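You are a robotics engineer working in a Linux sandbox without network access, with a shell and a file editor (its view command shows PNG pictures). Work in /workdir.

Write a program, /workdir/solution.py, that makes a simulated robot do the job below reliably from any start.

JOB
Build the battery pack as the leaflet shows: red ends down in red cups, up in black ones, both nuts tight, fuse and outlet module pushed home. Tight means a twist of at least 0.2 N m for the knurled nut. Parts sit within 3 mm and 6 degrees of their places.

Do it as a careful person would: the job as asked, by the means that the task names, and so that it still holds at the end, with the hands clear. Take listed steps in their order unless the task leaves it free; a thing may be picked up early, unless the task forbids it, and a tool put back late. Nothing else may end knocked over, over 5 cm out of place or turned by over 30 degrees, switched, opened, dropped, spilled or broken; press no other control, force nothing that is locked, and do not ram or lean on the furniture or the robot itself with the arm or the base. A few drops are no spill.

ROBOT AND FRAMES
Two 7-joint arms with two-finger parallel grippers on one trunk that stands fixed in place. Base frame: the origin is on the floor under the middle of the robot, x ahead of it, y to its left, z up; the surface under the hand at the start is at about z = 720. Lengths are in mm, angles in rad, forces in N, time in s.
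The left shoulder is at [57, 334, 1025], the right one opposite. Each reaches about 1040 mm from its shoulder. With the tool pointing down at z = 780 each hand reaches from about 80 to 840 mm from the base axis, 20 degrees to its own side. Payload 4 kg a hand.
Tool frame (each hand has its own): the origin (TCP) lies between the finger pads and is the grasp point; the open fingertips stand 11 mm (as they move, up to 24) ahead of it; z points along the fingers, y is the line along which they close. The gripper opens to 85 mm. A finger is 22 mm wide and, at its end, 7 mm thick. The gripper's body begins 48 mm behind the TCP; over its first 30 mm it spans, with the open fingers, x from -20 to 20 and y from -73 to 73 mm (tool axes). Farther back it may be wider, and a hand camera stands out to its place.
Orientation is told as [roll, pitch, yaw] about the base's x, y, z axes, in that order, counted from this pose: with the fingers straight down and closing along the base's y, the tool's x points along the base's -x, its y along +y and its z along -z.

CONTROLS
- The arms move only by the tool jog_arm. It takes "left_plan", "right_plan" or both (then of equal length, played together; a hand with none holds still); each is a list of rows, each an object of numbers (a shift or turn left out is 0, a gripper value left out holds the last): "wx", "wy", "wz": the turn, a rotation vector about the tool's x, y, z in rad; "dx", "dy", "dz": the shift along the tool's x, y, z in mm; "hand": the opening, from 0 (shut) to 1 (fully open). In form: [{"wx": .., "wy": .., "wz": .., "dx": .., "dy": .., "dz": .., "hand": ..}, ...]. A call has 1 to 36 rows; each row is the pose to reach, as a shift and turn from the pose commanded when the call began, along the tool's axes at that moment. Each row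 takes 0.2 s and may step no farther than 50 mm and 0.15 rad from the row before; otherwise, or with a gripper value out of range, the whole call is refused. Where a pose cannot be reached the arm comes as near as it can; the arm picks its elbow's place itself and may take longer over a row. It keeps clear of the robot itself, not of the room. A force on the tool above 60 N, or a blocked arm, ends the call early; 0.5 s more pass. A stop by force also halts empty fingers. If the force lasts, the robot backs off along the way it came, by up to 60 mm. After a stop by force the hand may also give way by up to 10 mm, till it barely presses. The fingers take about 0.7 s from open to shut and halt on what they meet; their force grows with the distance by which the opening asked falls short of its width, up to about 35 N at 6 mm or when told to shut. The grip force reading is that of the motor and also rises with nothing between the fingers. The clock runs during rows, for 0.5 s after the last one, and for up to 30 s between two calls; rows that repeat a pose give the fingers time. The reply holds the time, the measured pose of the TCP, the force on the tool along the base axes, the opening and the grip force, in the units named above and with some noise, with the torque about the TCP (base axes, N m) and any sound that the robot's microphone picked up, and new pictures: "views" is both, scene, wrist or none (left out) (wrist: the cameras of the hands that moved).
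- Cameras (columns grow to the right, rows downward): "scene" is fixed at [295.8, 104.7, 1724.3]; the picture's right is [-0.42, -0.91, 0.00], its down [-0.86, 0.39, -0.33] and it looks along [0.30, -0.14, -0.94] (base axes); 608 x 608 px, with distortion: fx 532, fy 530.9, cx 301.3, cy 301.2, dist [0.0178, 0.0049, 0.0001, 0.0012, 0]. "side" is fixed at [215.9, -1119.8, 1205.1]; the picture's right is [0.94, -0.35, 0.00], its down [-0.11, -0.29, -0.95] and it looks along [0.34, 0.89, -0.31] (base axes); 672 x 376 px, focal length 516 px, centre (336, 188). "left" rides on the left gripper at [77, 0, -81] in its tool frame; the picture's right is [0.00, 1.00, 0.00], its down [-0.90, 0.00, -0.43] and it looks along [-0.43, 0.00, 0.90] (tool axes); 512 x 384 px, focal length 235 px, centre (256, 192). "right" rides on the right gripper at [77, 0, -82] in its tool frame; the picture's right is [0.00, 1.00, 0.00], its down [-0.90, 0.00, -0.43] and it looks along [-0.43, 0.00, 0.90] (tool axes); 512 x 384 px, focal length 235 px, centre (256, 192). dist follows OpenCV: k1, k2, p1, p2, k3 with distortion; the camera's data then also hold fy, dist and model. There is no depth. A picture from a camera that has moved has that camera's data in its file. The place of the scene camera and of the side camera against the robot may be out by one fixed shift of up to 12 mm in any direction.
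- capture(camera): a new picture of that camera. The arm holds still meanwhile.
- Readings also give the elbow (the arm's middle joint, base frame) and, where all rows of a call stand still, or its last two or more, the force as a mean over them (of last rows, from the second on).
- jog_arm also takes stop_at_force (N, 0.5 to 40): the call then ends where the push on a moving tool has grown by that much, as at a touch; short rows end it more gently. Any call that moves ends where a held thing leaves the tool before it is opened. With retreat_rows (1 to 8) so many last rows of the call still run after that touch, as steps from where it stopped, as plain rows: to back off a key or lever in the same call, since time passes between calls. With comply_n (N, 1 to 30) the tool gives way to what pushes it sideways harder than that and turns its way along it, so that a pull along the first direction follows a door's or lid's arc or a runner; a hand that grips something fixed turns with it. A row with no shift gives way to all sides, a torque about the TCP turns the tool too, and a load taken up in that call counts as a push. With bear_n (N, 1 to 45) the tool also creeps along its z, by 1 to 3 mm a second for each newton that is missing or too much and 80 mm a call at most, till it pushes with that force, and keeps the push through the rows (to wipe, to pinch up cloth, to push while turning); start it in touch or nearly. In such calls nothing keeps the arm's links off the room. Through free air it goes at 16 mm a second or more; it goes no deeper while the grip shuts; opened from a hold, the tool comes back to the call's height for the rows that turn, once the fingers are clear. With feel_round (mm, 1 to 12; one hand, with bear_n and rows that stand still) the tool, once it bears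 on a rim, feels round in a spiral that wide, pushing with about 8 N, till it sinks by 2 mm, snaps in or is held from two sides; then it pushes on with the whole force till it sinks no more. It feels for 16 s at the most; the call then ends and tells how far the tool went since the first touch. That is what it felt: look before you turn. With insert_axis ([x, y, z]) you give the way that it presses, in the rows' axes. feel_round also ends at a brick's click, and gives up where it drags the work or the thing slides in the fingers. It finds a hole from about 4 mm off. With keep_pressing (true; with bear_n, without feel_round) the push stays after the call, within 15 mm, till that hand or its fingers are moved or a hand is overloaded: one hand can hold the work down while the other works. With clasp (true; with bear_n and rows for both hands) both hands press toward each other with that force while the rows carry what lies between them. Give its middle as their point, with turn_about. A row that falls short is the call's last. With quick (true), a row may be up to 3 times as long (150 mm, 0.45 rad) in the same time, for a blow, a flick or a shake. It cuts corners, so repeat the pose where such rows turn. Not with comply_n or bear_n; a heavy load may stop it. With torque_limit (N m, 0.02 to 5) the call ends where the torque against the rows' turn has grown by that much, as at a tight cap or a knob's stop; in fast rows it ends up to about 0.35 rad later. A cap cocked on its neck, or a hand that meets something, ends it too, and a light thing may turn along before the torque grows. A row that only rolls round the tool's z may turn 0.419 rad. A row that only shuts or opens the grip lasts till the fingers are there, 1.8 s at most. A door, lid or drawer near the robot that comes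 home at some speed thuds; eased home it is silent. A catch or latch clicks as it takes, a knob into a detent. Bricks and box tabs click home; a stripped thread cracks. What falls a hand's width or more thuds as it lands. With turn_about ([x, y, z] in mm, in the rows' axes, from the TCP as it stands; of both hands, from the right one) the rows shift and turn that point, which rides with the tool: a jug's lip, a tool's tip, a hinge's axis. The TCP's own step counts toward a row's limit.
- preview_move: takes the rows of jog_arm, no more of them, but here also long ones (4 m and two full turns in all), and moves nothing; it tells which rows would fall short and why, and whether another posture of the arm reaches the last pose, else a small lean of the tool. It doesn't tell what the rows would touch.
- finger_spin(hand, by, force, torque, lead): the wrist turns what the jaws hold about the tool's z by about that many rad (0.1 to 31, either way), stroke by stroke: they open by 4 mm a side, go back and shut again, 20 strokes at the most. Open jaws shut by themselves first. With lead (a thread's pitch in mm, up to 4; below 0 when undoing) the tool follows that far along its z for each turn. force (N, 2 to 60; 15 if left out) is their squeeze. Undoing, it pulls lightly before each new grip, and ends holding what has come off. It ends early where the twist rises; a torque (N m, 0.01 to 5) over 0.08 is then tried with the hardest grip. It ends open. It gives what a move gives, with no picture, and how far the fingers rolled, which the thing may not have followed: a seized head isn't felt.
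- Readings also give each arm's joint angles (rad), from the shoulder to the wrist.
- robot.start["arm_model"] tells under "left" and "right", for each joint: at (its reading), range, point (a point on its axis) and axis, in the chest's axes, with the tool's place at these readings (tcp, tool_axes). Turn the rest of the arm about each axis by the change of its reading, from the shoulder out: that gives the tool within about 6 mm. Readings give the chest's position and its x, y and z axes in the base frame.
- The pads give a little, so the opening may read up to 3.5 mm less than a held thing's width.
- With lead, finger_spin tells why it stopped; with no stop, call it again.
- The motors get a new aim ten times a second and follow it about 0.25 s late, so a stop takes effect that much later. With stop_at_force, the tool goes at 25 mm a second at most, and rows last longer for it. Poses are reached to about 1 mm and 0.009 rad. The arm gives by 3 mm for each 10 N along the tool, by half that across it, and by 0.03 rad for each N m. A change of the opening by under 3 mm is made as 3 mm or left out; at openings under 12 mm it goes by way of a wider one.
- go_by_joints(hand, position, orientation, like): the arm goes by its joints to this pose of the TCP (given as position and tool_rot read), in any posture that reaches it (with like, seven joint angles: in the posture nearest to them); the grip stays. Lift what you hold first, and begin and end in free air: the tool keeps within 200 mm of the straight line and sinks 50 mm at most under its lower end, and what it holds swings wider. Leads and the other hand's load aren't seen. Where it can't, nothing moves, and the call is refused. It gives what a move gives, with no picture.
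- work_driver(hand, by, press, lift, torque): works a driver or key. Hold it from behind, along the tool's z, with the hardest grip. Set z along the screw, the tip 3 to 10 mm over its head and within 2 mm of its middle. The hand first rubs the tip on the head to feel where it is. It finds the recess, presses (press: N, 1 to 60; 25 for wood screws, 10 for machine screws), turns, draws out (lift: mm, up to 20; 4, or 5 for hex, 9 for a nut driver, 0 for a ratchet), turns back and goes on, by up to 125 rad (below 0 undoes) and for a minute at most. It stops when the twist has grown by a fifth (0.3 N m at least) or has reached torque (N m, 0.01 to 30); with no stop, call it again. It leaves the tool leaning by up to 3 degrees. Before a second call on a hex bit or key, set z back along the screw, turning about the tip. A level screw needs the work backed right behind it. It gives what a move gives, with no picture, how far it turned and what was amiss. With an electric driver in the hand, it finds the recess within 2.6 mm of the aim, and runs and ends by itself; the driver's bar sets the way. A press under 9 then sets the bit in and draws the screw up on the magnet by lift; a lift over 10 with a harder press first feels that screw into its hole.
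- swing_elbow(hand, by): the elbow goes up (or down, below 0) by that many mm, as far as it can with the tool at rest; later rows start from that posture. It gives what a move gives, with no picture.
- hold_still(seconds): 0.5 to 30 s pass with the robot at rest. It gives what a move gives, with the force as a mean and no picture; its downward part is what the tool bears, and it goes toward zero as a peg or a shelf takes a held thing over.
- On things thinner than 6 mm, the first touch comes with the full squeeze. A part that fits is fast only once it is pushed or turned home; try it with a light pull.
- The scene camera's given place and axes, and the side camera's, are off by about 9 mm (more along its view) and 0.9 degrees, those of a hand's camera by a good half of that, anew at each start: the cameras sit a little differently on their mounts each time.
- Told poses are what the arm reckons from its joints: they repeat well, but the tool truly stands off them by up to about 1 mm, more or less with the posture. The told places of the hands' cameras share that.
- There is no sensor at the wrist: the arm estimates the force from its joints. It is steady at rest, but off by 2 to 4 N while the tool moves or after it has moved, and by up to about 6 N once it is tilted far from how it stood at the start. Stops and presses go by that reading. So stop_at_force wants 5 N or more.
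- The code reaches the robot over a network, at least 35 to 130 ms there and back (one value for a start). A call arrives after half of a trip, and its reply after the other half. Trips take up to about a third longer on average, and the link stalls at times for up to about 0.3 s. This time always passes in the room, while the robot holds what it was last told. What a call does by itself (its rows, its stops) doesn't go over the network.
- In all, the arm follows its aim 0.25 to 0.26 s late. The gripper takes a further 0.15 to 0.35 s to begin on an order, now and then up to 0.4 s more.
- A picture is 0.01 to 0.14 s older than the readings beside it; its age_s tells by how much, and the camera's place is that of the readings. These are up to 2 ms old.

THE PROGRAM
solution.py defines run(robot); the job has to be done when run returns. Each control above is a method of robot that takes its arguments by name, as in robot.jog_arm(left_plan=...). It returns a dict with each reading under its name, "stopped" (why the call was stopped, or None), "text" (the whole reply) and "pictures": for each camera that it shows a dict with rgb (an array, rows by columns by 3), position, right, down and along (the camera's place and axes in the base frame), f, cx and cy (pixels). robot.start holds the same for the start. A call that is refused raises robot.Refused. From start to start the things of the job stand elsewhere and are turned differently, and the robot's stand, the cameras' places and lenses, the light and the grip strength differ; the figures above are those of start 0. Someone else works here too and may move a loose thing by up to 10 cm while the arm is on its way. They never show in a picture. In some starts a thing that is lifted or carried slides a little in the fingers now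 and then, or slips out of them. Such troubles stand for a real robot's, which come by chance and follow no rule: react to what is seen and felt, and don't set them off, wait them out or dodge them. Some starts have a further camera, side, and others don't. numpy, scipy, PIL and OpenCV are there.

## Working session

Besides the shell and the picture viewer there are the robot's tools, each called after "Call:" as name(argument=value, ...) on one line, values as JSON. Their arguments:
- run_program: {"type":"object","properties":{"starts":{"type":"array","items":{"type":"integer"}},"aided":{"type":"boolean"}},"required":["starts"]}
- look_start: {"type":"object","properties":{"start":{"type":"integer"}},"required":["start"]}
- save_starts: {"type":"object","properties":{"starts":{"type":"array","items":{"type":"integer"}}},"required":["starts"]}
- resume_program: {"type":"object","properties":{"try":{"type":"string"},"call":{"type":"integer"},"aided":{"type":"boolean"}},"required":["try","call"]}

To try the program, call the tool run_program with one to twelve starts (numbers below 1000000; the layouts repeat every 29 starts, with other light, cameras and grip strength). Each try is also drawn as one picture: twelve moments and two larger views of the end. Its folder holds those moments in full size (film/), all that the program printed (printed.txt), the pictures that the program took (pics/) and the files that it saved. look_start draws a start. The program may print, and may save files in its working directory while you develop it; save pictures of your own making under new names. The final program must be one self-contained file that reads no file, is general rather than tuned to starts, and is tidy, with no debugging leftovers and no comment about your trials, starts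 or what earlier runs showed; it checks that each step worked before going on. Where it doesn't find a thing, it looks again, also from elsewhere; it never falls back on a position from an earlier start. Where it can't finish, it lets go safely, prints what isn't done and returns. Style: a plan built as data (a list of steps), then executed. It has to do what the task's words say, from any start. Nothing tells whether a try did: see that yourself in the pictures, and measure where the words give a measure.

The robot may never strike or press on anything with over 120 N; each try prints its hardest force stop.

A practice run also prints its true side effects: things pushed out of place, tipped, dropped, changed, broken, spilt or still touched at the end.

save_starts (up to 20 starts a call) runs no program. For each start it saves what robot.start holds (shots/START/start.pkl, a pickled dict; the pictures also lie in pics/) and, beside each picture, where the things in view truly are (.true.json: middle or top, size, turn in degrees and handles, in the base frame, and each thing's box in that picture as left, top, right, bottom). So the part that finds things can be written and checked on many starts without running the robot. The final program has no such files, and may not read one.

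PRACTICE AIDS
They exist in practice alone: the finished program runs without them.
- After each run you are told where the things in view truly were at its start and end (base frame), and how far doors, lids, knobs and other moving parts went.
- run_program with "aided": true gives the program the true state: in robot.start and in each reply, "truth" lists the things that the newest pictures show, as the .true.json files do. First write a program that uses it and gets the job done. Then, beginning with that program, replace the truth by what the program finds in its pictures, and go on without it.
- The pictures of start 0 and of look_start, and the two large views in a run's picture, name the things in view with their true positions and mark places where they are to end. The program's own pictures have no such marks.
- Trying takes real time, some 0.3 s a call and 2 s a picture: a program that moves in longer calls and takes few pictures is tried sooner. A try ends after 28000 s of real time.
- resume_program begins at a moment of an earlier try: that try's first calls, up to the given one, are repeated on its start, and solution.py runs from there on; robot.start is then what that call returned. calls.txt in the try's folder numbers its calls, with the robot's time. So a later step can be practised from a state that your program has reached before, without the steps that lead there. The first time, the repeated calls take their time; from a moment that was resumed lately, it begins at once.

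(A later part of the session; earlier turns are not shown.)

View /workdir/v/s.png

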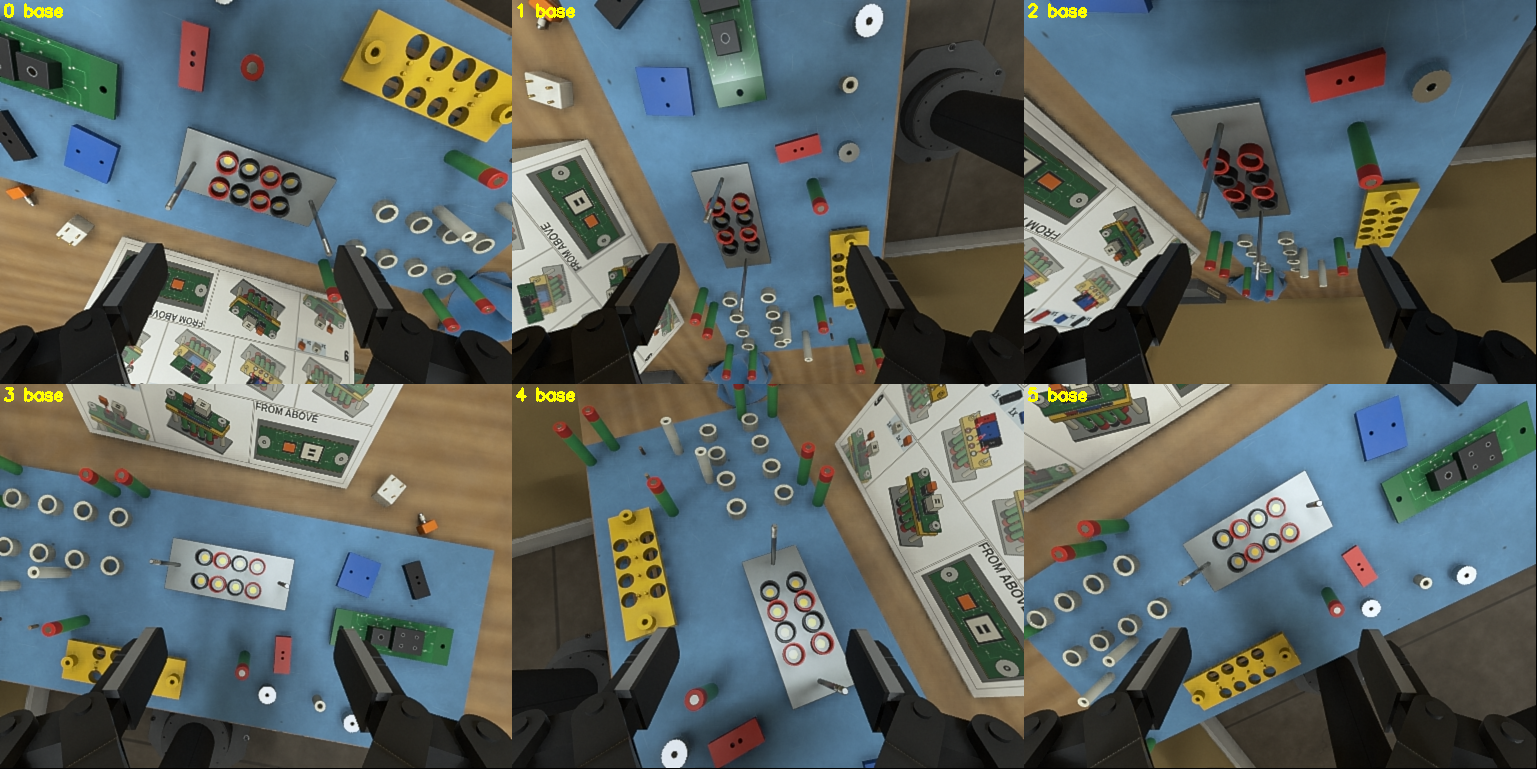

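View /workdir/runs/005_start21/film.png

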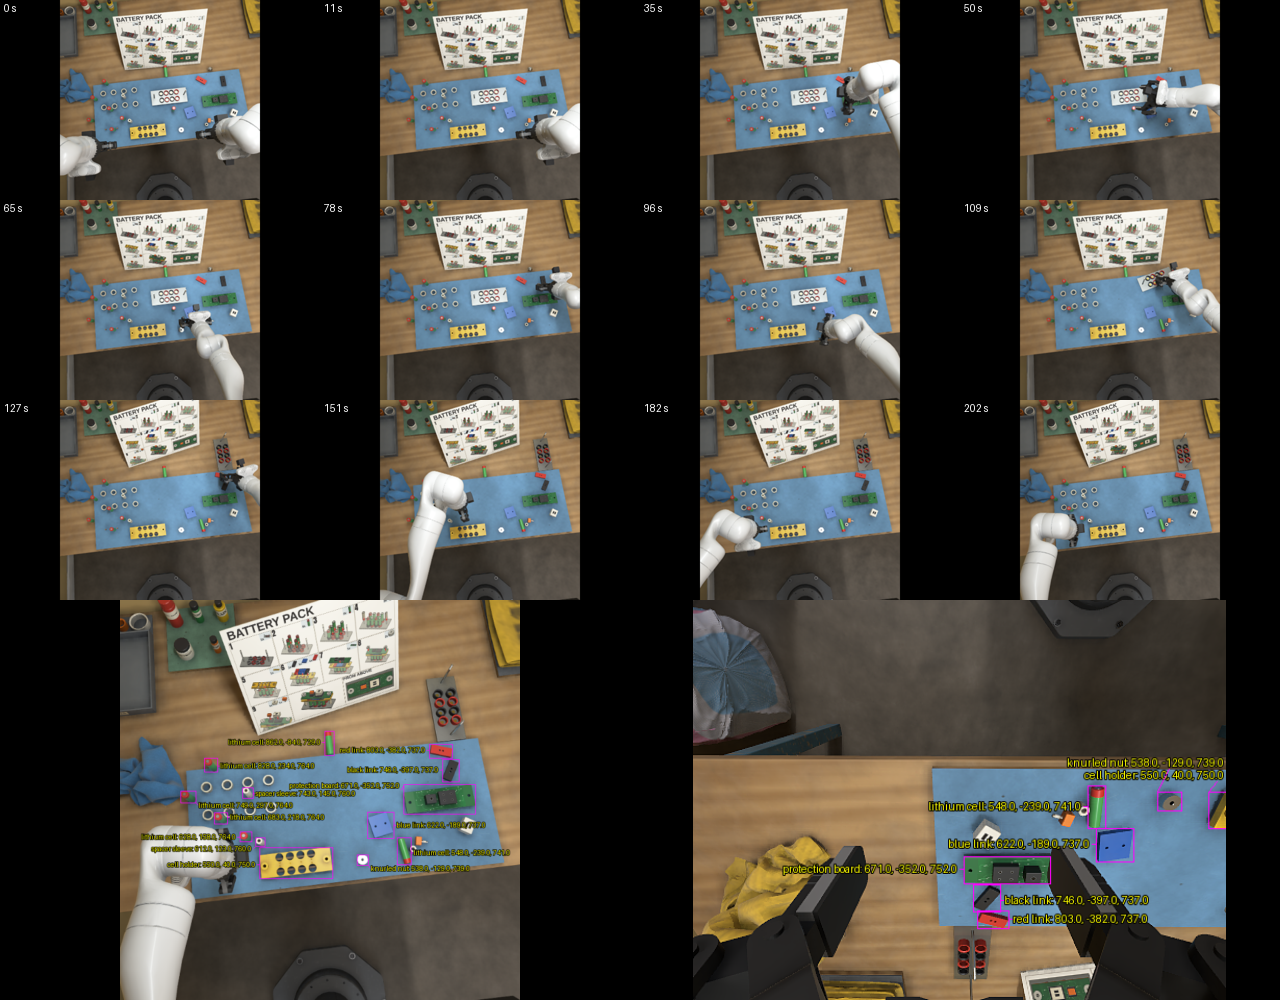

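```bash
cd /workdir; ls -la . dev src v runs | head -120; cat src/10_geometry.py
```

```text
.:
total 44
drwxr-xr-x  9 agent agent 4096 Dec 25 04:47 .
drwxr-xr-x 22 root  root  4096 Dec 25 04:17 ..
drwxr-xr-x  2 agent agent 4096 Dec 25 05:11 dev
drwxr-xr-x  2 agent agent 4096 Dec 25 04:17 pics
drwxr-xr-x 10 agent agent 4096 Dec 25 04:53 runs
drwxr-xr-x 42 agent agent 4096 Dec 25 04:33 shots
-rw-r--r--  1 agent agent 8043 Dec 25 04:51 solution.py
drwxr-xr-x  2 agent agent 4096 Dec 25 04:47 src
drwxr-xr-x  3 agent agent 4096 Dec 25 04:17 start0
drwxr-xr-x  2 agent agent 4096 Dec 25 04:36 v

dev:
total 64
drwxr-xr-x 2 agent agent 4096 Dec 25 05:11 .
drwxr-xr-x 9 agent agent 4096 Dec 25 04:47 ..
-rw-r--r-- 1 agent agent 2146 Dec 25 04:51 base.py
-rw-r--r-- 1 agent agent 1540 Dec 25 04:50 cams4.pkl
-rw-r--r-- 1 agent agent 1163 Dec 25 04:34 e1.py
-rw-r--r-- 1 agent agent 1326 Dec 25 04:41 e2.py
-rw-r--r-- 1 agent agent 2411 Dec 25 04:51 e3.py
-rw-r--r-- 1 agent agent 1458 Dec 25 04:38 kin.py
-rw-r--r-- 1 agent agent 3486 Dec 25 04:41 kin2.py
-rw-r--r-- 1 agent agent 1168 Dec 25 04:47 m1.py
-rw-r--r-- 1 agent agent 3090 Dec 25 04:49 m2.py
-rw-r--r-- 1 agent agent 1179 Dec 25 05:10 m3.py
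-rw-r--r-- 1 agent agent 1749 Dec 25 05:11 m4.py
-rw-r--r-- 1 agent agent 6141 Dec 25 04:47 meas.py
-rw-r--r-- 1 agent agent  991 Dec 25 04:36 sheet.py

runs:
total 40
drwxr-xr-x 10 agent agent 4096 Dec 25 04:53 .
drwxr-xr-x  9 agent agent 4096 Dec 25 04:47 ..
drwxr-xr-x  4 agent agent 4096 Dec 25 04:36 003_start0
drwxr-xr-x  4 agent agent 4096 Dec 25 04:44 004_start1
drwxr-xr-x  4 agent agent 4096 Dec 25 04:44 004_start10
drwxr-xr-x  4 agent agent 4096 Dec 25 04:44 004_start21
drwxr-xr-x  4 agent agent 4096 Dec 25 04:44 004_start6
drwxr-xr-x  4 agent agent 4096 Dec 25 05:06 005_start1
drwxr-xr-x  4 agent agent 4096 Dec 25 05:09 005_start2
drwxr-xr-x  4 agent agent 4096 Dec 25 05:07 005_start21

src:
total 16
drwxr-xr-x 2 agent agent 4096 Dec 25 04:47 .
drwxr-xr-x 9 agent agent 4096 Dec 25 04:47 ..
-rw-r--r-- 1 agent agent 6991 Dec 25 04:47 10_geometry.py

v:
total 25656
drwxr-xr-x 2 agent agent    4096 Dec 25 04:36 .
drwxr-xr-x 9 agent agent    4096 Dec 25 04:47 ..
-rw-r--r-- 1 agent agent 2117471 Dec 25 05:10 a.png
-rw-r--r-- 1 agent agent 1352469 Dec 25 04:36 b.png
-rw-r--r-- 1 agent agent 2044800 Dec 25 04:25 m0.png
-rw-r--r-- 1 agent agent 2091507 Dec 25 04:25 m1.png
-rw-r--r-- 1 agent agent 2035934 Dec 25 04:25 m2.png
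-rw-r--r-- 1 agent agent 2042641 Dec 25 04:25 m3.png
-rw-r--r-- 1 agent agent 1864990 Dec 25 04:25 m4.png
-rw-r--r-- 1 agent agent 3718254 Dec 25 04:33 o0.png
-rw-r--r-- 1 agent agent 3541571 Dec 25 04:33 o1.png
-rw-r--r-- 1 agent agent 3755144 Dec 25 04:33 o2.png
-rw-r--r-- 1 agent agent    1174 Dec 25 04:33 ortho.py
-rw-r--r-- 1 agent agent 1672621 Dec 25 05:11 s.png
import itertools
from collections import namedtuple

import cv2
import numpy as np
from scipy import ndimage
from scipy.spatial.transform import Rotation

# ---------------------------------------------------------------------------
# Geometry. Poses are 4 x 4 matrices; lengths are in mm.
# ---------------------------------------------------------------------------

X, Y, Z = np.eye(3)
norm = np.linalg.norm
inv = np.linalg.inv


def unit(v):
    return np.asarray(v, float) / (norm(v, axis=-1, keepdims=True) + 1e-12)


def pose(position=(0, 0, 0), axes=None):
    T = np.eye(4)
    T[:3, 3] = position
    if axes is not None:
        T[:3, :3] = axes
    return T


def shift(x=0.0, y=0.0, z=0.0):
    return pose((x, y, z))


def twist(v):
    """The pose with shift v[:3] and rotation vector v[3:]."""
    return pose(v[:3], cv2.Rodrigues(np.array(v[3:], float))[0])


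def untwist(T):
    return np.r_[T[:3, 3], Rotation.from_matrix(T[:3, :3]).as_rotvec()]


def turn(axis, degrees):
    return twist(np.r_[0, 0, 0, unit(axis) * np.radians(degrees)])


def about(point, T):
    """The motion T, taken about a point instead of the origin."""
    return pose(point) @ T @ pose(-np.asarray(point, float))


def apply(T, points):
    return np.asarray(points, float) @ T[:3, :3].T + T[:3, 3]


def angle(a, b):
    return float(np.degrees(np.arccos(np.clip(unit(a) @ unit(b), -1, 1))))


def gap(A, B):
    """Distance (mm) and angle (degrees) between two poses."""
    v = untwist(inv(A) @ B)
    return norm(v[:3]), np.degrees(norm(v[3:]))


def spaced(low, high, step):
    """Middles of equal pieces, about `step` long, of a span."""
    n = max(1, int(round((high - low) / step)))
    return low + (np.arange(n) + 0.5) * (high - low) / n


Solid = namedtuple("Solid", "round frame half colour")


def box(centre, size, colour=None, axes=None):
    return Solid(False, pose(centre, axes), np.array(size, float) / 2, colour)


def cylinder(x, y, radius, low, high, colour=None):
    return Solid(True, shift(x, y, (low + high) / 2), np.array([radius, radius, (high - low) / 2]), colour)


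def moved(T, solids):
    return [s._replace(frame=T @ s.frame) for s in solids]


class Solids:
    """A set of boxes and cylinders that answers distance and line-of-sight questions."""

    def __init__(self, solids):
        self.items = list(solids)
        frames = np.array([s.frame for s in self.items]).reshape(-1, 4, 4)
        self.axes, self.centres = frames[:, :3, :3], frames[:, :3, 3]
        self.half = np.array([s.half for s in self.items]).reshape(-1, 3)
        self.round = np.array([s.round for s in self.items], bool)
        self.extent = np.einsum("mij,mj->mi", np.abs(self.axes), self.half)

    def near(self, low, high):
        return np.flatnonzero(((self.centres + self.extent > low) & (self.centres - self.extent < high)).all(1))

    def local(self, points, which):
        return (points[None] - self.centres[which, None]) @ self.axes[which]

    def distance(self, points, cap=15.0):
        """Signed distance from each point to the nearest solid, `cap` at most."""
        least = np.full(len(points), float(cap))
        if not len(points):
            return least
        for i in self.near(points.min(0) - cap, points.max(0) + cap):
            close = np.flatnonzero((np.abs(points - self.centres[i]) < self.extent[i] + cap).all(1))
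            q = np.abs((points[close] - self.centres[i]) @ self.axes[i])
            if self.round[i]:
                q = np.c_[np.hypot(q[:, 0], q[:, 1]) - self.half[i, 0], q[:, 2] - self.half[i, 2]]
            else:
                q = q - self.half[i]
            least[close] = np.minimum(least[close], norm(np.maximum(q, 0), axis=1) + np.minimum(q.max(1), 0))
        return least

    def hides(self, points, eye, grow=0.0):
        """Which points have a solid (grown by `grow`) between themselves and the eye."""
        if not len(points):
            return np.zeros(0, bool)
        which = self.near(np.minimum(points.min(0), eye) - 5, np.maximum(points.max(0), eye) + 5)
        start = self.local(points, which)
        ray = self.local(eye[None], which) - start
        ray[np.abs(ray) < 1e-9] = 1e-9
        half = np.maximum(self.half[which, None] + grow, 1e-3)
        a, b = (-half - start) / ray, (half - start) / ray
        enter, leave = np.minimum(a, b).max(2), np.maximum(a, b).min(2)
        square = (ray[..., :2] ** 2).sum(2)
        middle = -(ray[..., :2] * start[..., :2]).sum(2) / square
        spread = middle ** 2 - ((start[..., :2] ** 2).sum(2) - half[..., 0] ** 2) / square
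        spread = np.sign(spread) * np.sqrt(np.abs(spread))
        is_round = self.round[which, None]
        enter = np.where(is_round, np.maximum(enter, middle - spread), enter)
        leave = np.where(is_round, np.minimum(leave, middle + spread), leave)
        return (np.maximum(enter, 0) < np.minimum(leave, 1)).any(0)


def circle(x, y, z, radius, step=2.0):
    """Points and tangents of a level circle, as rows of six numbers."""
    a = spaced(0, 2 * np.pi, min(step / radius, 0.6))
    c, s, o = np.cos(a), np.sin(a), np.zeros_like(a)
    return np.c_[x + radius * c, y + radius * s, z + o, -s, c, o]


def line(a, b, step=2.0):
    a, b = np.array(a, float), np.array(b, float)
    length = norm(b - a)
    trim = min(1.0, length / 4)
    t = spaced(trim, length - trim, step)[:, None]
    return np.c_[a + t * unit(b - a), 0 * t + unit(b - a)]


def rectangle(x, y, z, length, width):
    corners = [(x + i * length / 2, y + j * width / 2, z) for i, j in ((1, 1), (-1, 1), (-1, -1), (1, -1))]
    return np.vstack([line(corners[i - 1], corners[i]) for i in range(4)])


def carried(T, rows):
    """Rows of point and direction, moved by T."""
    return np.c_[apply(T, rows[:, :3]), rows[:, 3:] @ T[:3, :3].T]


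def solid_edges(solid):
    h = solid.half
    if solid.round:
        rows = [circle(0, 0, z, h[0]) for z in (-h[2], h[2])]
    else:
        corners = [np.array(c) for c in itertools.product((-1, 1), repeat=3)]
        rows = [line(a * h, b * h) for a, b in itertools.combinations(corners, 2) if (a != b).sum() == 1]
    return carried(solid.frame, np.vstack(rows))


def solid_skin(solid, step):
    """Points and outward normals spread over the surface of a solid."""
    h, rows = solid.half, []
    if solid.round:
        ring = circle(0, 0, 0, h[0], step)[:, :3]
        rows += [np.c_[ring + z * Z, ring / h[0]] for z in spaced(-h[2], h[2], step)]
        disc = np.vstack([circle(0, 0, 0, r, step)[:, :3] for r in spaced(0, h[0], step)])
        rows += [np.c_[disc + side * h[2] * Z, 0 * disc + side * Z] for side in (-1, 1)]
    else:
        for k, side in itertools.product(range(3), (-1, 1)):
            spans = [[side * h[k]] if i == k else spaced(-h[i], h[i], step) for i in range(3)]
            grid = np.array(list(itertools.product(*spans)))
            rows.append(np.c_[grid, 0 * grid + side * np.eye(3)[k]])
    return carried(solid.frame, np.vstack(rows))
```

```bash
cd /workdir; cat dev/base.py; cat dev/kin2.py; cat dev/sheet.py; cat v/ortho.py
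```

```text
import numpy as np, pickle, time
from scipy.spatial.transform import Rotation as Rot
R0=np.diag([-1.,1.,-1.])
def Rz(a): return Rot.from_euler('z',a,degrees=True).as_matrix()
def Ry(a): return Rot.from_euler('y',a,degrees=True).as_matrix()
def Rx(a): return Rot.from_euler('x',a,degrees=True).as_matrix()
LOG=open('log.txt','w')
def print(*a):
    LOG.write(' '.join(map(str,a))+'\n'); LOG.flush()
class B:
    def __init__(s,robot):
        s.r=robot; s.last=robot.start; s.log=[]
    def pose(s,h):
        return np.array(s.last[h+'_position'],float), Rot.from_euler('xyz',s.last[h+'_tool_rot']).as_matrix()@R0
    def call(s,name,**k):
        t=time.time()
        r=getattr(s.r,name)(**k)
        if 'left_position' in r: s.last=r
        if r.get('stopped'): print('STOP',name,r['stopped'])
        return r
    def rows(s,h,p,R,step=40,rstep=0.14,hand=None,n=None):
        p0,Ra=s.pose(h); d=Ra.T@(np.array(p,float)-p0); w=Rot.from_matrix(Ra.T@R).as_rotvec()
        n=n or max(1,int(np.ceil(max(np.linalg.norm(d)/step,np.linalg.norm(w)/rstep))))
        out=[]
        for i in range(1,n+1):
            f=i/n; row=dict(zip(('dx','dy','dz','wx','wy','wz'),map(float,np.r_[d*f,w*f])))
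            if hand is not None: row['hand']=hand/85
            out.append(row)
        return out
    def go(s,h,p,R=None,step=40,hand=None,**k):
        if R is None: R=s.pose(h)[1]
        r=s.call('jog_arm',**{h+'_plan':s.rows(h,p,R,step,hand=hand)},**k)
        q,Q=s.pose(h)
        print(h,'go',np.round(p,1),'err',np.round(q-p,1),np.round(np.degrees(Rot.from_matrix(Q@R.T).as_rotvec()),2),'F',r[h+'_force'],'open',r[h+'_opening'],'t',r['clock'])
        return r
    def grip(s,h,mm):
        r=s.call('jog_arm',**{h+'_plan':[{'hand':mm/85}]})
        print(h,'grip',mm,r[h+'_opening'],r[h+'_finger_force'])
        return r
    def shot(s,cam,tag=''):
        r=s.call('capture',camera=cam); p=dict(r['pictures'][cam]); p['tag']=tag; p['cam']=cam
        p['read']={k:v for k,v in s.last.items() if k not in('pictures','arm_model')}
        s.log.append(p); return p
    def save(s,name='log.pkl'):
        pickle.dump(s.log,open(name,'wb'))
def mz(a):
    c,s,o,l=np.cos(a),np.sin(a),np.zeros_like(a),np.ones_like(a)
    return np.stack([c,-s,o,s,c,o,o,o,l],-1).reshape(np.shape(a)+(3,3))
def my(a):
    c,s,o,l=np.cos(a),np.sin(a),np.zeros_like(a),np.ones_like(a)
    return np.stack([c,o,s,o,l,o,-s,o,c],-1).reshape(np.shape(a)+(3,3))
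def skew(a): return np.array([[0,-a[2],a[1]],[a[2],0,-a[0]],[-a[1],a[0],0]])
class Kin:
    def __init__(s,start,h):
        m=start['arm_model'][h]; C=np.array(start['chest axes']).T; o=np.array(start['chest position'])
        s.at=np.array(m['at']); s.lim=np.array(m['range']); s.pt=np.array(m['point'])@C.T+o
        s.ax=np.array(m['axis'])@C.T; s.ax/=np.linalg.norm(s.ax,axis=1)[:,None]
        s.tcp=C@m['tcp']+o; s.R=Rot.from_matrix(C@np.array(m['tool_axes']).T).as_matrix()
        s.K=[skew(a) for a in s.ax]; s.K2=[k@k for k in s.K]
        t,s.Rz,P,A=s.fk(np.zeros(7))
        s.sg=np.sign(A.sum(1)); s.S=np.r_[P[0,:2],P[1,2]]; s.L=np.diff([P[1,2],P[3,2],P[5,2],t[2]])
    def fk(s,q):
        R=np.eye(3); t=np.zeros(3); P=np.zeros((7,3)); A=np.zeros((7,3))
        for i,d in enumerate(q-s.at):
            P[i]=R@s.pt[i]+t; A[i]=R@s.ax[i]
            R=R@(np.eye(3)+np.sin(d)*s.K[i]+(1-np.cos(d))*s.K2[i]); t=P[i]-R@s.pt[i]
        return R@s.tcp+t,R@s.R,P,A
    def stretch(s,p,R): return np.linalg.norm(p-s.L[2]*R[:,2]-s.S)
    def ik(s,p,R,near=None):
        w=p-s.L[2]*R[:,2]-s.S; d=np.linalg.norm(w); a,b=s.L[:2]
        if d>a+b-3: return None
        sw=np.radians(np.arange(-70,71,10.)); u=w/d; up=np.array([0,0,1.])-u[2]*u; up/=np.linalg.norm(up); sd=np.cross(u,up)
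        k=(a*a-b*b+d*d)/(2*d); E=k*u+np.sqrt(a*a-k*k)*(np.cos(sw)[:,None]*up+np.sin(sw)[:,None]*sd)
        a1=np.arctan2(E[:,1],E[:,0]); a2=np.arccos(E[:,2]/a); M=mz(a1)@my(a2)
        f=np.einsum('nji,nj->ni',M,w-E); a3=np.arctan2(f[:,1],f[:,0]); a4=np.arccos(np.clip(f[:,2]/b,-1,1))
        N=(M@mz(a3)@my(a4)).transpose(0,2,1)@R@s.Rz.T
        a5=np.arctan2(N[:,1,2],N[:,0,2]); a6=np.arccos(np.clip(N[:,2,2],-1,1)); a7=np.arctan2(N[:,2,1],-N[:,2,0])
        q=np.stack([a1,a2,a3,a4,a5,a6,a7],1); q=np.vstack([q,q*[1,1,1,1,1,-1,1]+[0,0,0,0,np.pi,0,np.pi]]); sw=np.r_[sw,sw]
        q=(q*s.sg+np.pi)%(2*np.pi)-np.pi
        mg=np.minimum(q-s.lim[:,0],s.lim[:,1]-q); mg[:,3]=1; mg=mg.min(1)
        c=sw**2+8*np.maximum(0.4-mg,0)+1e3*(mg<0.06)+.3*q[:,4]**2
        if near is not None: c=c+0.3*np.abs(q-near).max(1)
        i=c.argmin()
        return q[i] if c[i]<1e3 else None
def gj(b,K,h,p,R):
    q=K[h].ik(np.array(p,float),R,np.array(b.last[h+'_joint angles']))
    if q is None: print('NO IK',h,np.round(p),K[h].stretch(np.array(p,float),R)); return None
    t0=b.last['clock']; q0=np.array(b.last[h+'_joint angles'])
    try: r=b.call('go_by_joints',hand=h,position=[float(x) for x in p],orientation=Rot.from_matrix(R@R0.T).as_euler('xyz').tolist(),like=q.tolist())
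    except b.r.Refused as e: print('REFUSED',e); return None
    t,Q=b.pose(h)
    print(h,'gj',np.round(p),'err',np.round(t-p,1),np.round(np.degrees(Rot.from_matrix(Q@R.T).as_rotvec()),2),'q',q.round(2),'dq',np.round(r[h+'_joint angles']-q,2),'move %.1f dt %.1f'%(np.abs(q-q0).max(),r['clock']-t0))
    return r
def tool(head,tilt,flip=False):
    # tool leaning by tilt, pointing toward heading head; camera behind (or ahead with flip)
    return Rz(head)@Ry(-tilt)@R0@(Rz(180) if flip else np.eye(3))
def lookpose(target,dist,R):
    c=np.array(target)-dist*(R@np.array([-0.43,0,0.9])); return c-R@np.array([77,0,-81.])
import sys,pickle,numpy as np,cv2
def sheet(ims,cols,path,scale=1,labels=None):
    h=max(i.shape[0] for i in ims); w=max(i.shape[1] for i in ims)
    rows=-(-len(ims)//cols); W=np.zeros((int(rows*h*scale)+1,int(cols*w*scale)+1,3),np.uint8)
    for k,im in enumerate(ims):
        im=cv2.resize(im,None,fx=scale,fy=scale,interpolation=cv2.INTER_CUBIC) if scale!=1 else im.copy()
        if labels: cv2.putText(im,str(labels[k]),(3,16),0,0.55,(255,255,0),2)
        y=int(k//cols*h*scale);x=int(k%cols*w*scale); W[y:y+im.shape[0],x:x+im.shape[1]]=im[:W.shape[0]-y,:W.shape[1]-x]
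    cv2.imwrite(path,W[...,::-1])
if __name__=='__main__':
    L=pickle.load(open(sys.argv[1],'rb')); idx=eval(sys.argv[2]); cols=int(sys.argv[3]); sc=float(sys.argv[4])
    crop=eval(sys.argv[5]) if len(sys.argv)>5 else None
    ims=[L[i]['rgb'] for i in idx]
    if crop: ims=[i[crop[1]:crop[3],crop[0]:crop[2]] for i in ims]
    sheet(ims,cols,'/workdir/v/s.png',sc,[f"{i} {L[i].get('tag','')}" for i in idx])
import pickle, numpy as np, cv2, sys
def proj(p,P):
    d=P-p['position']; x=d@p['right']; y=d@p['down']; z=d@p['along']
    x=x/z;y=y/z
    if 'dist' in p:
        k1,k2,p1,p2,k3=p['dist']; r2=x*x+y*y; rad=1+k1*r2+k2*r2*r2+k3*r2**3
        x,y=x*rad+2*p1*x*y+p2*(r2+2*x*x), y*rad+p1*(r2+2*y*y)+2*p2*x*y
    return np.stack([p['cx']+p['f']*x,p['cy']+p.get('fy',p['f'])*y],-1)
def ortho(p,x0,x1,y0,y1,z,res):
    xs=np.arange(x1,x0,-res); ys=np.arange(y1,y0,-res)
    X,Y=np.meshgrid(xs,ys,indexing='ij')
    uv=proj(p,np.stack([X,Y,np.full_like(X,z,dtype=float)],-1)).astype(np.float32)
    return cv2.remap(p['rgb'],uv[...,0]-.5,uv[...,1]-.5,cv2.INTER_CUBIC)
if __name__=='__main__':
    for g,rng in enumerate([range(0,10),range(10,20),range(20,30)]):
        ims=[]
        for s in rng:
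            st=pickle.load(open(f'shots/{s}/start.pkl','rb'))
            im=ortho(st['pictures']['scene'],450,950,-620,480,732,1.4)
            cv2.putText(im,str(s)+(' side' if 'side' in st['pictures'] else ''),(5,20),0,0.7,(255,255,0),2)
            ims.append(im)
        W=np.vstack([np.hstack(ims[i:i+2]) for i in range(0,10,2)])
        cv2.imwrite(f'v/o{g}.png',W[...,::-1])
```

```bash
cd /workdir; cat dev/meas.py; cat dev/m4.py; cat dev/e3.py; cat shots/0/pics/*scene.true.json | head -c 3000; ls shots/0/pics
```

```text
import sys,pickle,glob
exec(open('/workdir/src/10_geometry.py').read())
sys.path.insert(0,'/workdir/dev')
from sheet import sheet
np.set_printoptions(precision=2,suppress=True,linewidth=200)
R0=np.diag([-1.,1,-1])
def toolpose(rd,h): return pose(rd[h+'_position'],Rotation.from_euler('xyz',rd[h+'_tool_rot']).as_matrix()@R0)
class V:
    def __init__(s,p):
        s.p=p; s.cam=p['cam']; s.T=pose(p['position'],Rotation.from_matrix(np.c_[p['right'],p['down'],p['along']]).as_matrix())
        s.im=cv2.GaussianBlur(p['rgb'].astype(np.float32),(0,0),0.6); s.f=p['f']; s.c=np.array([p['cx'],p['cy']])-.5
        gx=cv2.Sobel(s.im,cv2.CV_32F,1,0)/8; gy=cv2.Sobel(s.im,cv2.CV_32F,0,1)/8; s.g=np.dstack([gx,gy])
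    def proj(s,T,P):
        q=(P-T[:3,3])@T[:3,:3]; return q[...,:2]/q[...,2:]*s.f+s.c
    def strength(s,uv,n):
        sh=uv.shape[:-1]; m=uv.reshape(len(uv),-1,2).astype(np.float32)
        g=np.concatenate([cv2.remap(s.g[...,:3].copy(),m,None,cv2.INTER_CUBIC),cv2.remap(s.g[...,3:].copy(),m,None,cv2.INTER_CUBIC)],-1)
        return norm(g[...,:3]*n[:,None,:1]+g[...,3:]*n[:,None,1:],axis=-1)
def fixedcircle(x,y,z,r,n=24):
    a=np.arange(n)*2*np.pi/n; c,s,o=np.cos(a),np.sin(a),0*a
    return np.c_[x+r*c,y+r*s,z+o,-s,c,o]
def fixedline(a,b,n):
    a,b=np.array(a,float),np.array(b,float); t=np.linspace(.08,.92,n)[:,None]; return np.c_[a+t*(b-a),0*t+unit(b-a)]
def outline(solids,marks,eye):
    rows=list(marks)
    for s in solids:
        h=s.half
        if s.round:
            e=apply(inv(s.frame),eye); d=np.hypot(e[0],e[1]); a0=np.arctan2(e[1],e[0]); b=np.arccos(min(1,h[0]/d))
            r=[fixedcircle(0,0,z,h[0],24) for z in(-h[2],h[2])]
            for a in(a0-b,a0+b): r.append(fixedline([h[0]*np.cos(a),h[0]*np.sin(a),-h[2]],[h[0]*np.cos(a),h[0]*np.sin(a),h[2]],12))
        else:
            cs=[np.array(c) for c in itertools.product((-1,1),repeat=3)]
            r=[fixedline(a*h,b*h,20 if a[2]==b[2] else 5) for a,b in itertools.combinations(cs,2) if (a!=b).sum()==1]
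        rows.append(carried(s.frame,np.vstack(r)))
    return np.vstack(rows)
def grip_mask(v,uv):
    return (uv[:,1]>205)&((np.abs(uv[:,0]-256)>70)|(uv[:,1]>330))
def measure(build,dims,obs,cams=None,free_cams=True,sched=(6,5,4,3,3,2,2,1.5,1.5,1.5),draw=None,dof=(0,1,5),search=12,crop=True,scale=3,usemask=True):
    """obs: list of (run key, pose, [views]); dims: dict name->(value,sigma)"""
    names=list(dims); d0=np.array([dims[k][0] for k in names],float); ds=np.array([dims[k][1] for k in names],float)
    keys=sorted({(r,v.cam) for r,_,vs in obs for v in vs}); cams=cams or {}
    nd=len(names); no=len(dof)*len(obs); x=np.zeros(nd+no+6*len(keys))
    sig=np.r_[ds,np.tile(np.array([20,20,20,.5,.5,.5])[list(dof)],len(obs)),np.tile([5,5,5,.01,.01,.01] if free_cams else [1e-4]*3+[1e-7]*3,len(keys))]
    def state(x):
        D=dict(zip(names,d0+x[:nd])); Ts=[]
        for i,(r,T,vs) in enumerate(obs):
            t=np.zeros(6); t[list(dof)]=x[nd+len(dof)*i:nd+len(dof)*(i+1)]; Ts.append(about(T[:3,3],twist(t))@T)
        C={k:cams.get(k,np.eye(4))@twist(x[nd+no+6*j:nd+no+6*j+6]) for j,k in enumerate(keys)}
        return D,Ts,C
    def allpts(x):
        D,Ts,C=state(x); solids,marks=build(D); out=[]
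        for (r,_,vs),T in zip(obs,Ts):
            for v in vs:
                Tc=inv(T)@v.T@C[r,v.cam]; rows=outline(solids,marks,Tc[:3,3]); out.append((v,Tc,rows,v.proj(Tc,rows[:,:3])))
        return out,solids
    for it,R in enumerate(sched):
        out,solids=allpts(x); S=Solids(solids); M=[]
        for v,Tc,rows,uv in out:
            t=unit(v.proj(Tc,rows[:,:3]+.1*rows[:,3:])-uv); n=np.c_[-t[:,1],t[:,0]]
            ok=~S.hides(rows[:,:3],Tc[:3,3],-.15)&(uv>4).all(1)&(uv<[507,379]).all(1)
            if usemask: ok&=~grip_mask(v,uv)
            k=np.flatnonzero(ok); sh=np.zeros(2)
            if len(k)<5: M.append((k,np.zeros((0,2)),np.zeros(0),np.zeros(0))); continue
            if it<1 and search:
                g=np.array(list(itertools.product(np.arange(-search,search+1.),repeat=2))); sc=np.sqrt(v.strength(uv[k,None]+g,n[k])).sum(0); sh=g[sc.argmax()]; R=3
            o=np.arange(-R-.25,R+.26,.25); st=v.strength(uv[k,None]+sh+o[None,:,None]*n[k,None],n[k])
            pk=(st[:,1:-1]>=st[:,:-2])&(st[:,1:-1]>st[:,2:]); val=pk*st[:,1:-1]*np.exp(-.5*(o[1:-1]/R*1.5)**2); j=val.argmax(1)+1; i=np.arange(len(k))
            a,b,c=st[i,j-1],st[i,j],st[i,j+1]; off=o[j]+.25*np.clip(.5*(a-c)/np.minimum(a-2*b+c,-1e-6),-1,1)
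            w=np.clip((b-3)/10,0,1)*(val.max(1)>0)
            M.append((k,n[k],((uv[k]+sh)*n[k]).sum(1)+off,w))
        def res(x): return np.concatenate([(uv[k]*n).sum(1)-tg for (v,Tc,rows,uv),(k,n,tg,w) in zip(allpts(x)[0],M)])
        w=np.concatenate([m[3] for m in M]); r0=res(x); J=np.zeros((len(r0),len(x)))
        for i in range(len(x) if free_cams else nd+no):
            e=np.zeros(len(x)); e[i]=sig[i]*1e-3; J[:,i]=(res(x+e)-r0)*1e3
        dx=np.zeros(len(x))
        for k in range(6):
            r=r0+J@dx; ww=w/(1+(r/(R/3 if it or not search else 8/(k+1)))**2)
            dx=-np.linalg.solve(J.T@(J*ww[:,None])+np.eye(len(x)),J.T@(ww*r0)+x/sig)
        x=x+dx*sig
    r=res(x); D,Ts,C=state(x)
    print('median res',np.median(np.abs(r[w>.5])),{k:round(float(v),2) for k,v in D.items()})
    if draw is not None:
        ims=[]; out=allpts(x)[0]
        for i in draw:
            v,Tc,rows,uv=out[i]; im=cv2.resize(v.p['rgb'],None,fx=scale,fy=scale,interpolation=cv2.INTER_CUBIC); u=(uv[M[i][0]]+.5)*scale-.5
            for q in u: cv2.circle(im,(int(round(q[0])),int(round(q[1]))),1,(255,0,255),-1)
            if len(u): lo=np.maximum(u.min(0)-20,0).astype(int); hi=(u.max(0)+20).astype(int); im=im[lo[1]:hi[1],lo[0]:hi[0]]
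            ims.append(im)
        sheet(ims,min(3,len(ims)),'/workdir/v/s.png')
    # per view shift
    out=allpts(x)[0]; sh=[]
    for (v,Tc,rows,uv),(k,n,tg,w) in zip(out,M):
        r=(uv[k]*n).sum(1)-tg; w=w/(1+(r/.5)**2); sh.append(np.linalg.solve(n.T@(n*w[:,None])+1e-3*np.eye(2),n.T@(w*r)))
    return D,Ts,C,np.array(sh)
def load(run): return [V(p) for p in pickle.load(open(f'/workdir/runs/{run}/log.pkl','rb'))]
from meas import *
# natural-feature bundle adjustment as an independent reference
from scipy.optimize import least_squares
def feats(v):
    g=cv2.cvtColor(v.p['rgb'],cv2.COLOR_RGB2GRAY); g=cv2.resize(g,None,fx=2,fy=2,interpolation=cv2.INTER_CUBIC)
    k,d=cv2.SIFT_create(contrastThreshold=0.015,enable_precise_upscale=True).detectAndCompute(g,None); uv=(np.array([x.pt for x in k])+.5)/2-.5
    ok=~grip_mask(v,uv); return uv[ok],d[ok]
for run,nb in(('005_start1',12),('004_start1',99),('004_start10',99)):
    L=[v for v in load(run)[:21] if v.cam in('left','right') and v.p['tag'] in('base','over','holder','board')]
    F=[feats(v) for v in L]; M=[]
    for i,j in itertools.combinations(range(len(L)),2):
        m=cv2.BFMatcher().knnMatch(F[i][1],F[j][1],k=2)
        for a,b in m:
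            if a.distance<.75*b.distance: M.append((i,j,*F[i][0][a.queryIdx],*F[j][0][a.trainIdx]))
    M=np.array(M); I=M[:,0].astype(int); J=M[:,1].astype(int); ci=np.array([v.cam=='right' for v in L])*1
    def res(x):
        T=np.array([v.T@twist(x[6*c:6*c+6]*[1,1,1,.002,.002,.002]) for v,c in zip(L,ci)])
        def ray(I,uv): return unit(np.einsum('nij,nj->ni',T[I,:3,:3],np.c_[(uv-L[0].c)/L[0].f,np.ones(len(I))]))
        a,b=ray(I,M[:,2:4]),ray(J,M[:,4:6]); n=np.cross(a,b); d=T[J,:3,3]-T[I,:3,3]
        e=(d*unit(n)).sum(1); s=(np.cross(d,b)*n).sum(1)/(n*n).sum(1)
        return e/np.maximum(s,100)*235/1.4
    x=np.zeros(12); keep=np.abs(res(x))<15
    for sc in(4,2,1,.5,.3): x=least_squares(lambda x:np.r_[res(x)[keep],x/5*.1],x,loss='cauchy',f_scale=sc).x
    r=res(x); print(run,len(M),(np.abs(r)<1).sum(),np.median(np.abs(r[np.abs(r)<1.5])),x[:6]*[1,1,1,.115,.115,.115],x[6:]*[1,1,1,.115,.115,.115])
C=pickle.load(open('cams4.pkl','rb'))
def run(robot):
    np.set_printoptions(suppress=True,linewidth=200)
    b=B(robot); t=time.time(); K={h:Kin(robot.start,h) for h in('left','right')}
    T=robot.start['truth']; T=T['things'] if isinstance(T,dict) else T
    yb=[x for x in T if x['name']=='cell holder'][0]['centre'][1]-130
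    def still(h,tag):
        r=b.call('jog_arm',**{h+'_plan':[{'dx':0},{'dx':0}]},views='wrist')
        p=dict(r['pictures'][h]); p['tag']=tag; p['cam']=h; p['read']={k:v for k,v in r.items() if k!='pictures'}; b.log.append(p); return p
    def look(h,target,dist,head,tilt,flip,tag):
        R=tool(head,tilt,flip); r=gj(b,K,h,lookpose(target,dist,R),R)
        if r: still(h,tag)
        return r
    gj(b,K,'left',[450,450,1000],R0)
    for i in range(4):
        print(b.last['left_position'],b.last['left_tool_rot'],robot.capture(camera='left')['pictures']['left']['position']); b.call('hold_still',seconds=0.5)
    for d in(0.2,0.2,0.2,0.2,-0.2,-0.2,-0.2,-.2,0.5,-0.5,1,-1):
        r=b.call('jog_arm',left_plan=[{'dx':d,'dy':d,'dz':d}]); print(d,r['left_position'],r['left_tool_rot'],robot.capture(camera='left')['pictures']['left']['position'],r['left_force'])
    for h,s in(('right',1),('left',-1)):
        for tgt,head,tilt,flip,d in(([720,yb,770],20*s,5,0,270),([660,yb-s*60,770],80*s,5,0,300),([680,yb,770],80*s,30,0,250),([720,yb-s*40,770],10*s,25,1,330),([700,yb+s*50,770],70*s,45,1,280),([660,yb,770],-30*s,10,1,300)):
            look(h,tgt,d,head,tilt,flip,'base')
        if h=='right':
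            for x in T:
                if 'link' in x['name'] and 'red' not in x['name'] or 'nut' in x['name']:
                    look(h,x['centre'],160,0,25,1,x['name']); look(h,x['centre'],160,70,10,0,x['name'])
            for y in(-190,-310):
                look(h,[850,yb+y,735],190,0,40,0,'far'); look(h,[850,yb+y,735],190,10,40,1,'far');look(h,[850,yb+y,735],190,70,40,0,'far')
            gj(b,K,'right',[450,-450,1000],R0)
    # gripper views
    gj(b,K,'left',[560,170,900],tool(0,0))
    for w in(85,55,32,18,0):
        b.grip('left',w); still('left','own%d'%w)
    R=Rz(90)@Ry(-62)@R0
    gj(b,K,'right',lookpose([560,170,960],300,R),R)
    b.shot('right','side0'); b.grip('left',85); b.shot('right','side85')
    gj(b,K,'left',[560,170,900],tool(-90,0))
    for w in(85,55,18):
        b.grip('left',w); b.shot('right','front%d'%w)
    b.shot('side','side')
    b.save(); print(time.time()-t)
{"time_s": 0.0, "things": [{"name": "lithium cell", "centre": [638.0, 276.0, 764.0], "size": [18.0, 18.0, 65.0], "yaw": 136.0, "tilt": 0, "foot_top_z": [732.0, 797.0], "box": [126, 355, 147, 373]}, {"name": "lithium cell", "centre": [821.0, 348.0, 764.0], "size": [18.0, 18.0, 65.0], "yaw": -117.0, "tilt": 0, "foot_top_z": [732.0, 797.0], "box": [60, 286, 82, 306]}, {"name": "lithium cell", "centre": [576.0, 271.0, 764.0], "size": [18.0, 18.0, 65.0], "yaw": -151.0, "tilt": 0, "foot_top_z": [732.0, 797.0], "box": [140, 385, 160, 397]}, {"name": "lithium cell", "centre": [624.0, 120.0, 764.0], "size": [18.0, 18.0, 65.0], "yaw": -120.0, "tilt": 0, "foot_top_z": [732.0, 797.0], "box": [211, 328, 225, 346]}, {"name": "lithium cell", "centre": [499.0, 244.0, 764.0], "size": [18.0, 18.0, 65.0], "yaw": 104.0, "tilt": 0, "foot_top_z": [732.0, 797.0], "box": [169, 418, 188, 434]}, {"name":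 "lithium cell", "centre": [566.0, 393.0, 729.0], "size": [18.0, 18.0, 65.0], "yaw": -179.0, "tilt": 90, "foot_top_z": [716.0, 742.0]}, {"name": "lithium cell", "centre": [806.0, 218.0, 764.0], "size": [18.0, 18.0, 65.0], "yaw": -4.0, "tilt": 0, "foot_top_z": [732.0, 797.0], "box": [128, 266, 147, 287]}, {"name": "lithium cell", "centre": [799.0, 10.0, 764.0], "size": [18.0, 18.0, 65.0], "yaw": 70.0, "tilt": 0, "foot_top_z": [732.0, 797.0], "box": [230, 229, 243, 252]}, {"name": "spacer sleeve", "centre": [625.0, 207.0, 760.0], "size": [16.0, 16.0, 55.0], "yaw": -143.0, "tilt": 0, "foot_top_z": [732.0, 787.0], "box": [167, 348, 182, 364]}, {"name": "spacer sleeve", "centre": [760.0, 234.0, 760.0], "size": [16.0, 16.0, 55.0], "yaw": -135.0, "tilt": 0, "foot_top_z": [732.0, 787.0], "box": [130, 292, 146, 309]}, {"name": "cell holder", "centre": [550.0, 90.0, 750.0], "size": [180.0, 59.0, 20.0], "yaw": -90.0, "tilt": 0, "foot_top_z": [740.0, 760.0], "box": [198, 335, 298, 402]}, {"name": "red link", "centre": [770.0, -200.0, 737.0], "size": [24.0, 56.0, 10.0], "yaw": -90.0, "tilt": 0, "foot_top_z": [732.0, 742.0], "box": [324, 207, 346, 235]}, {"name": "blue link", "centre": [750.0, -327.0, 737.0], "size": [51.0, 56.0, 10.0], "yaw": 114.0, "tilt": 0, "foot_top_z": [732.0, 742.0], "box": [375, 190, 411, 223]}, {"name": "black link", "centre": [603.0, -222.0, 737.0], "size": [24.0, 56.0, 10.0], "yaw": 171.0, "tilt": 0, "foot_top_z": [732.0, 742.0], "box": [366, 274, 396, 292]}, {"name": "protection board", "centre": [670.0, -300.0, 752.0], "size": [180.0, 57.0, 24.0], "yaw": -90.0, "tilt": 0, "foot_top_z": [740.0, 764.0], "box": [355, 215, 433, 269]}, {"name": "knurled nut", "centre": [550.0, -70.0, 739.0], "size": [26.0, 26.0, 15.0], "yaw": -90.0, "tilt": 0, "foot_top_z": [732.0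, 747.0], "box": [318, 328, 331, 342]}]}000_left.json
000_left.png
000_left.true.json
000_right.json
000_right.png
000_right.true.json
000_scene.json
000_scene.png
000_scene.true.json
000_side.json
000_side.png
000_side.true.json
```

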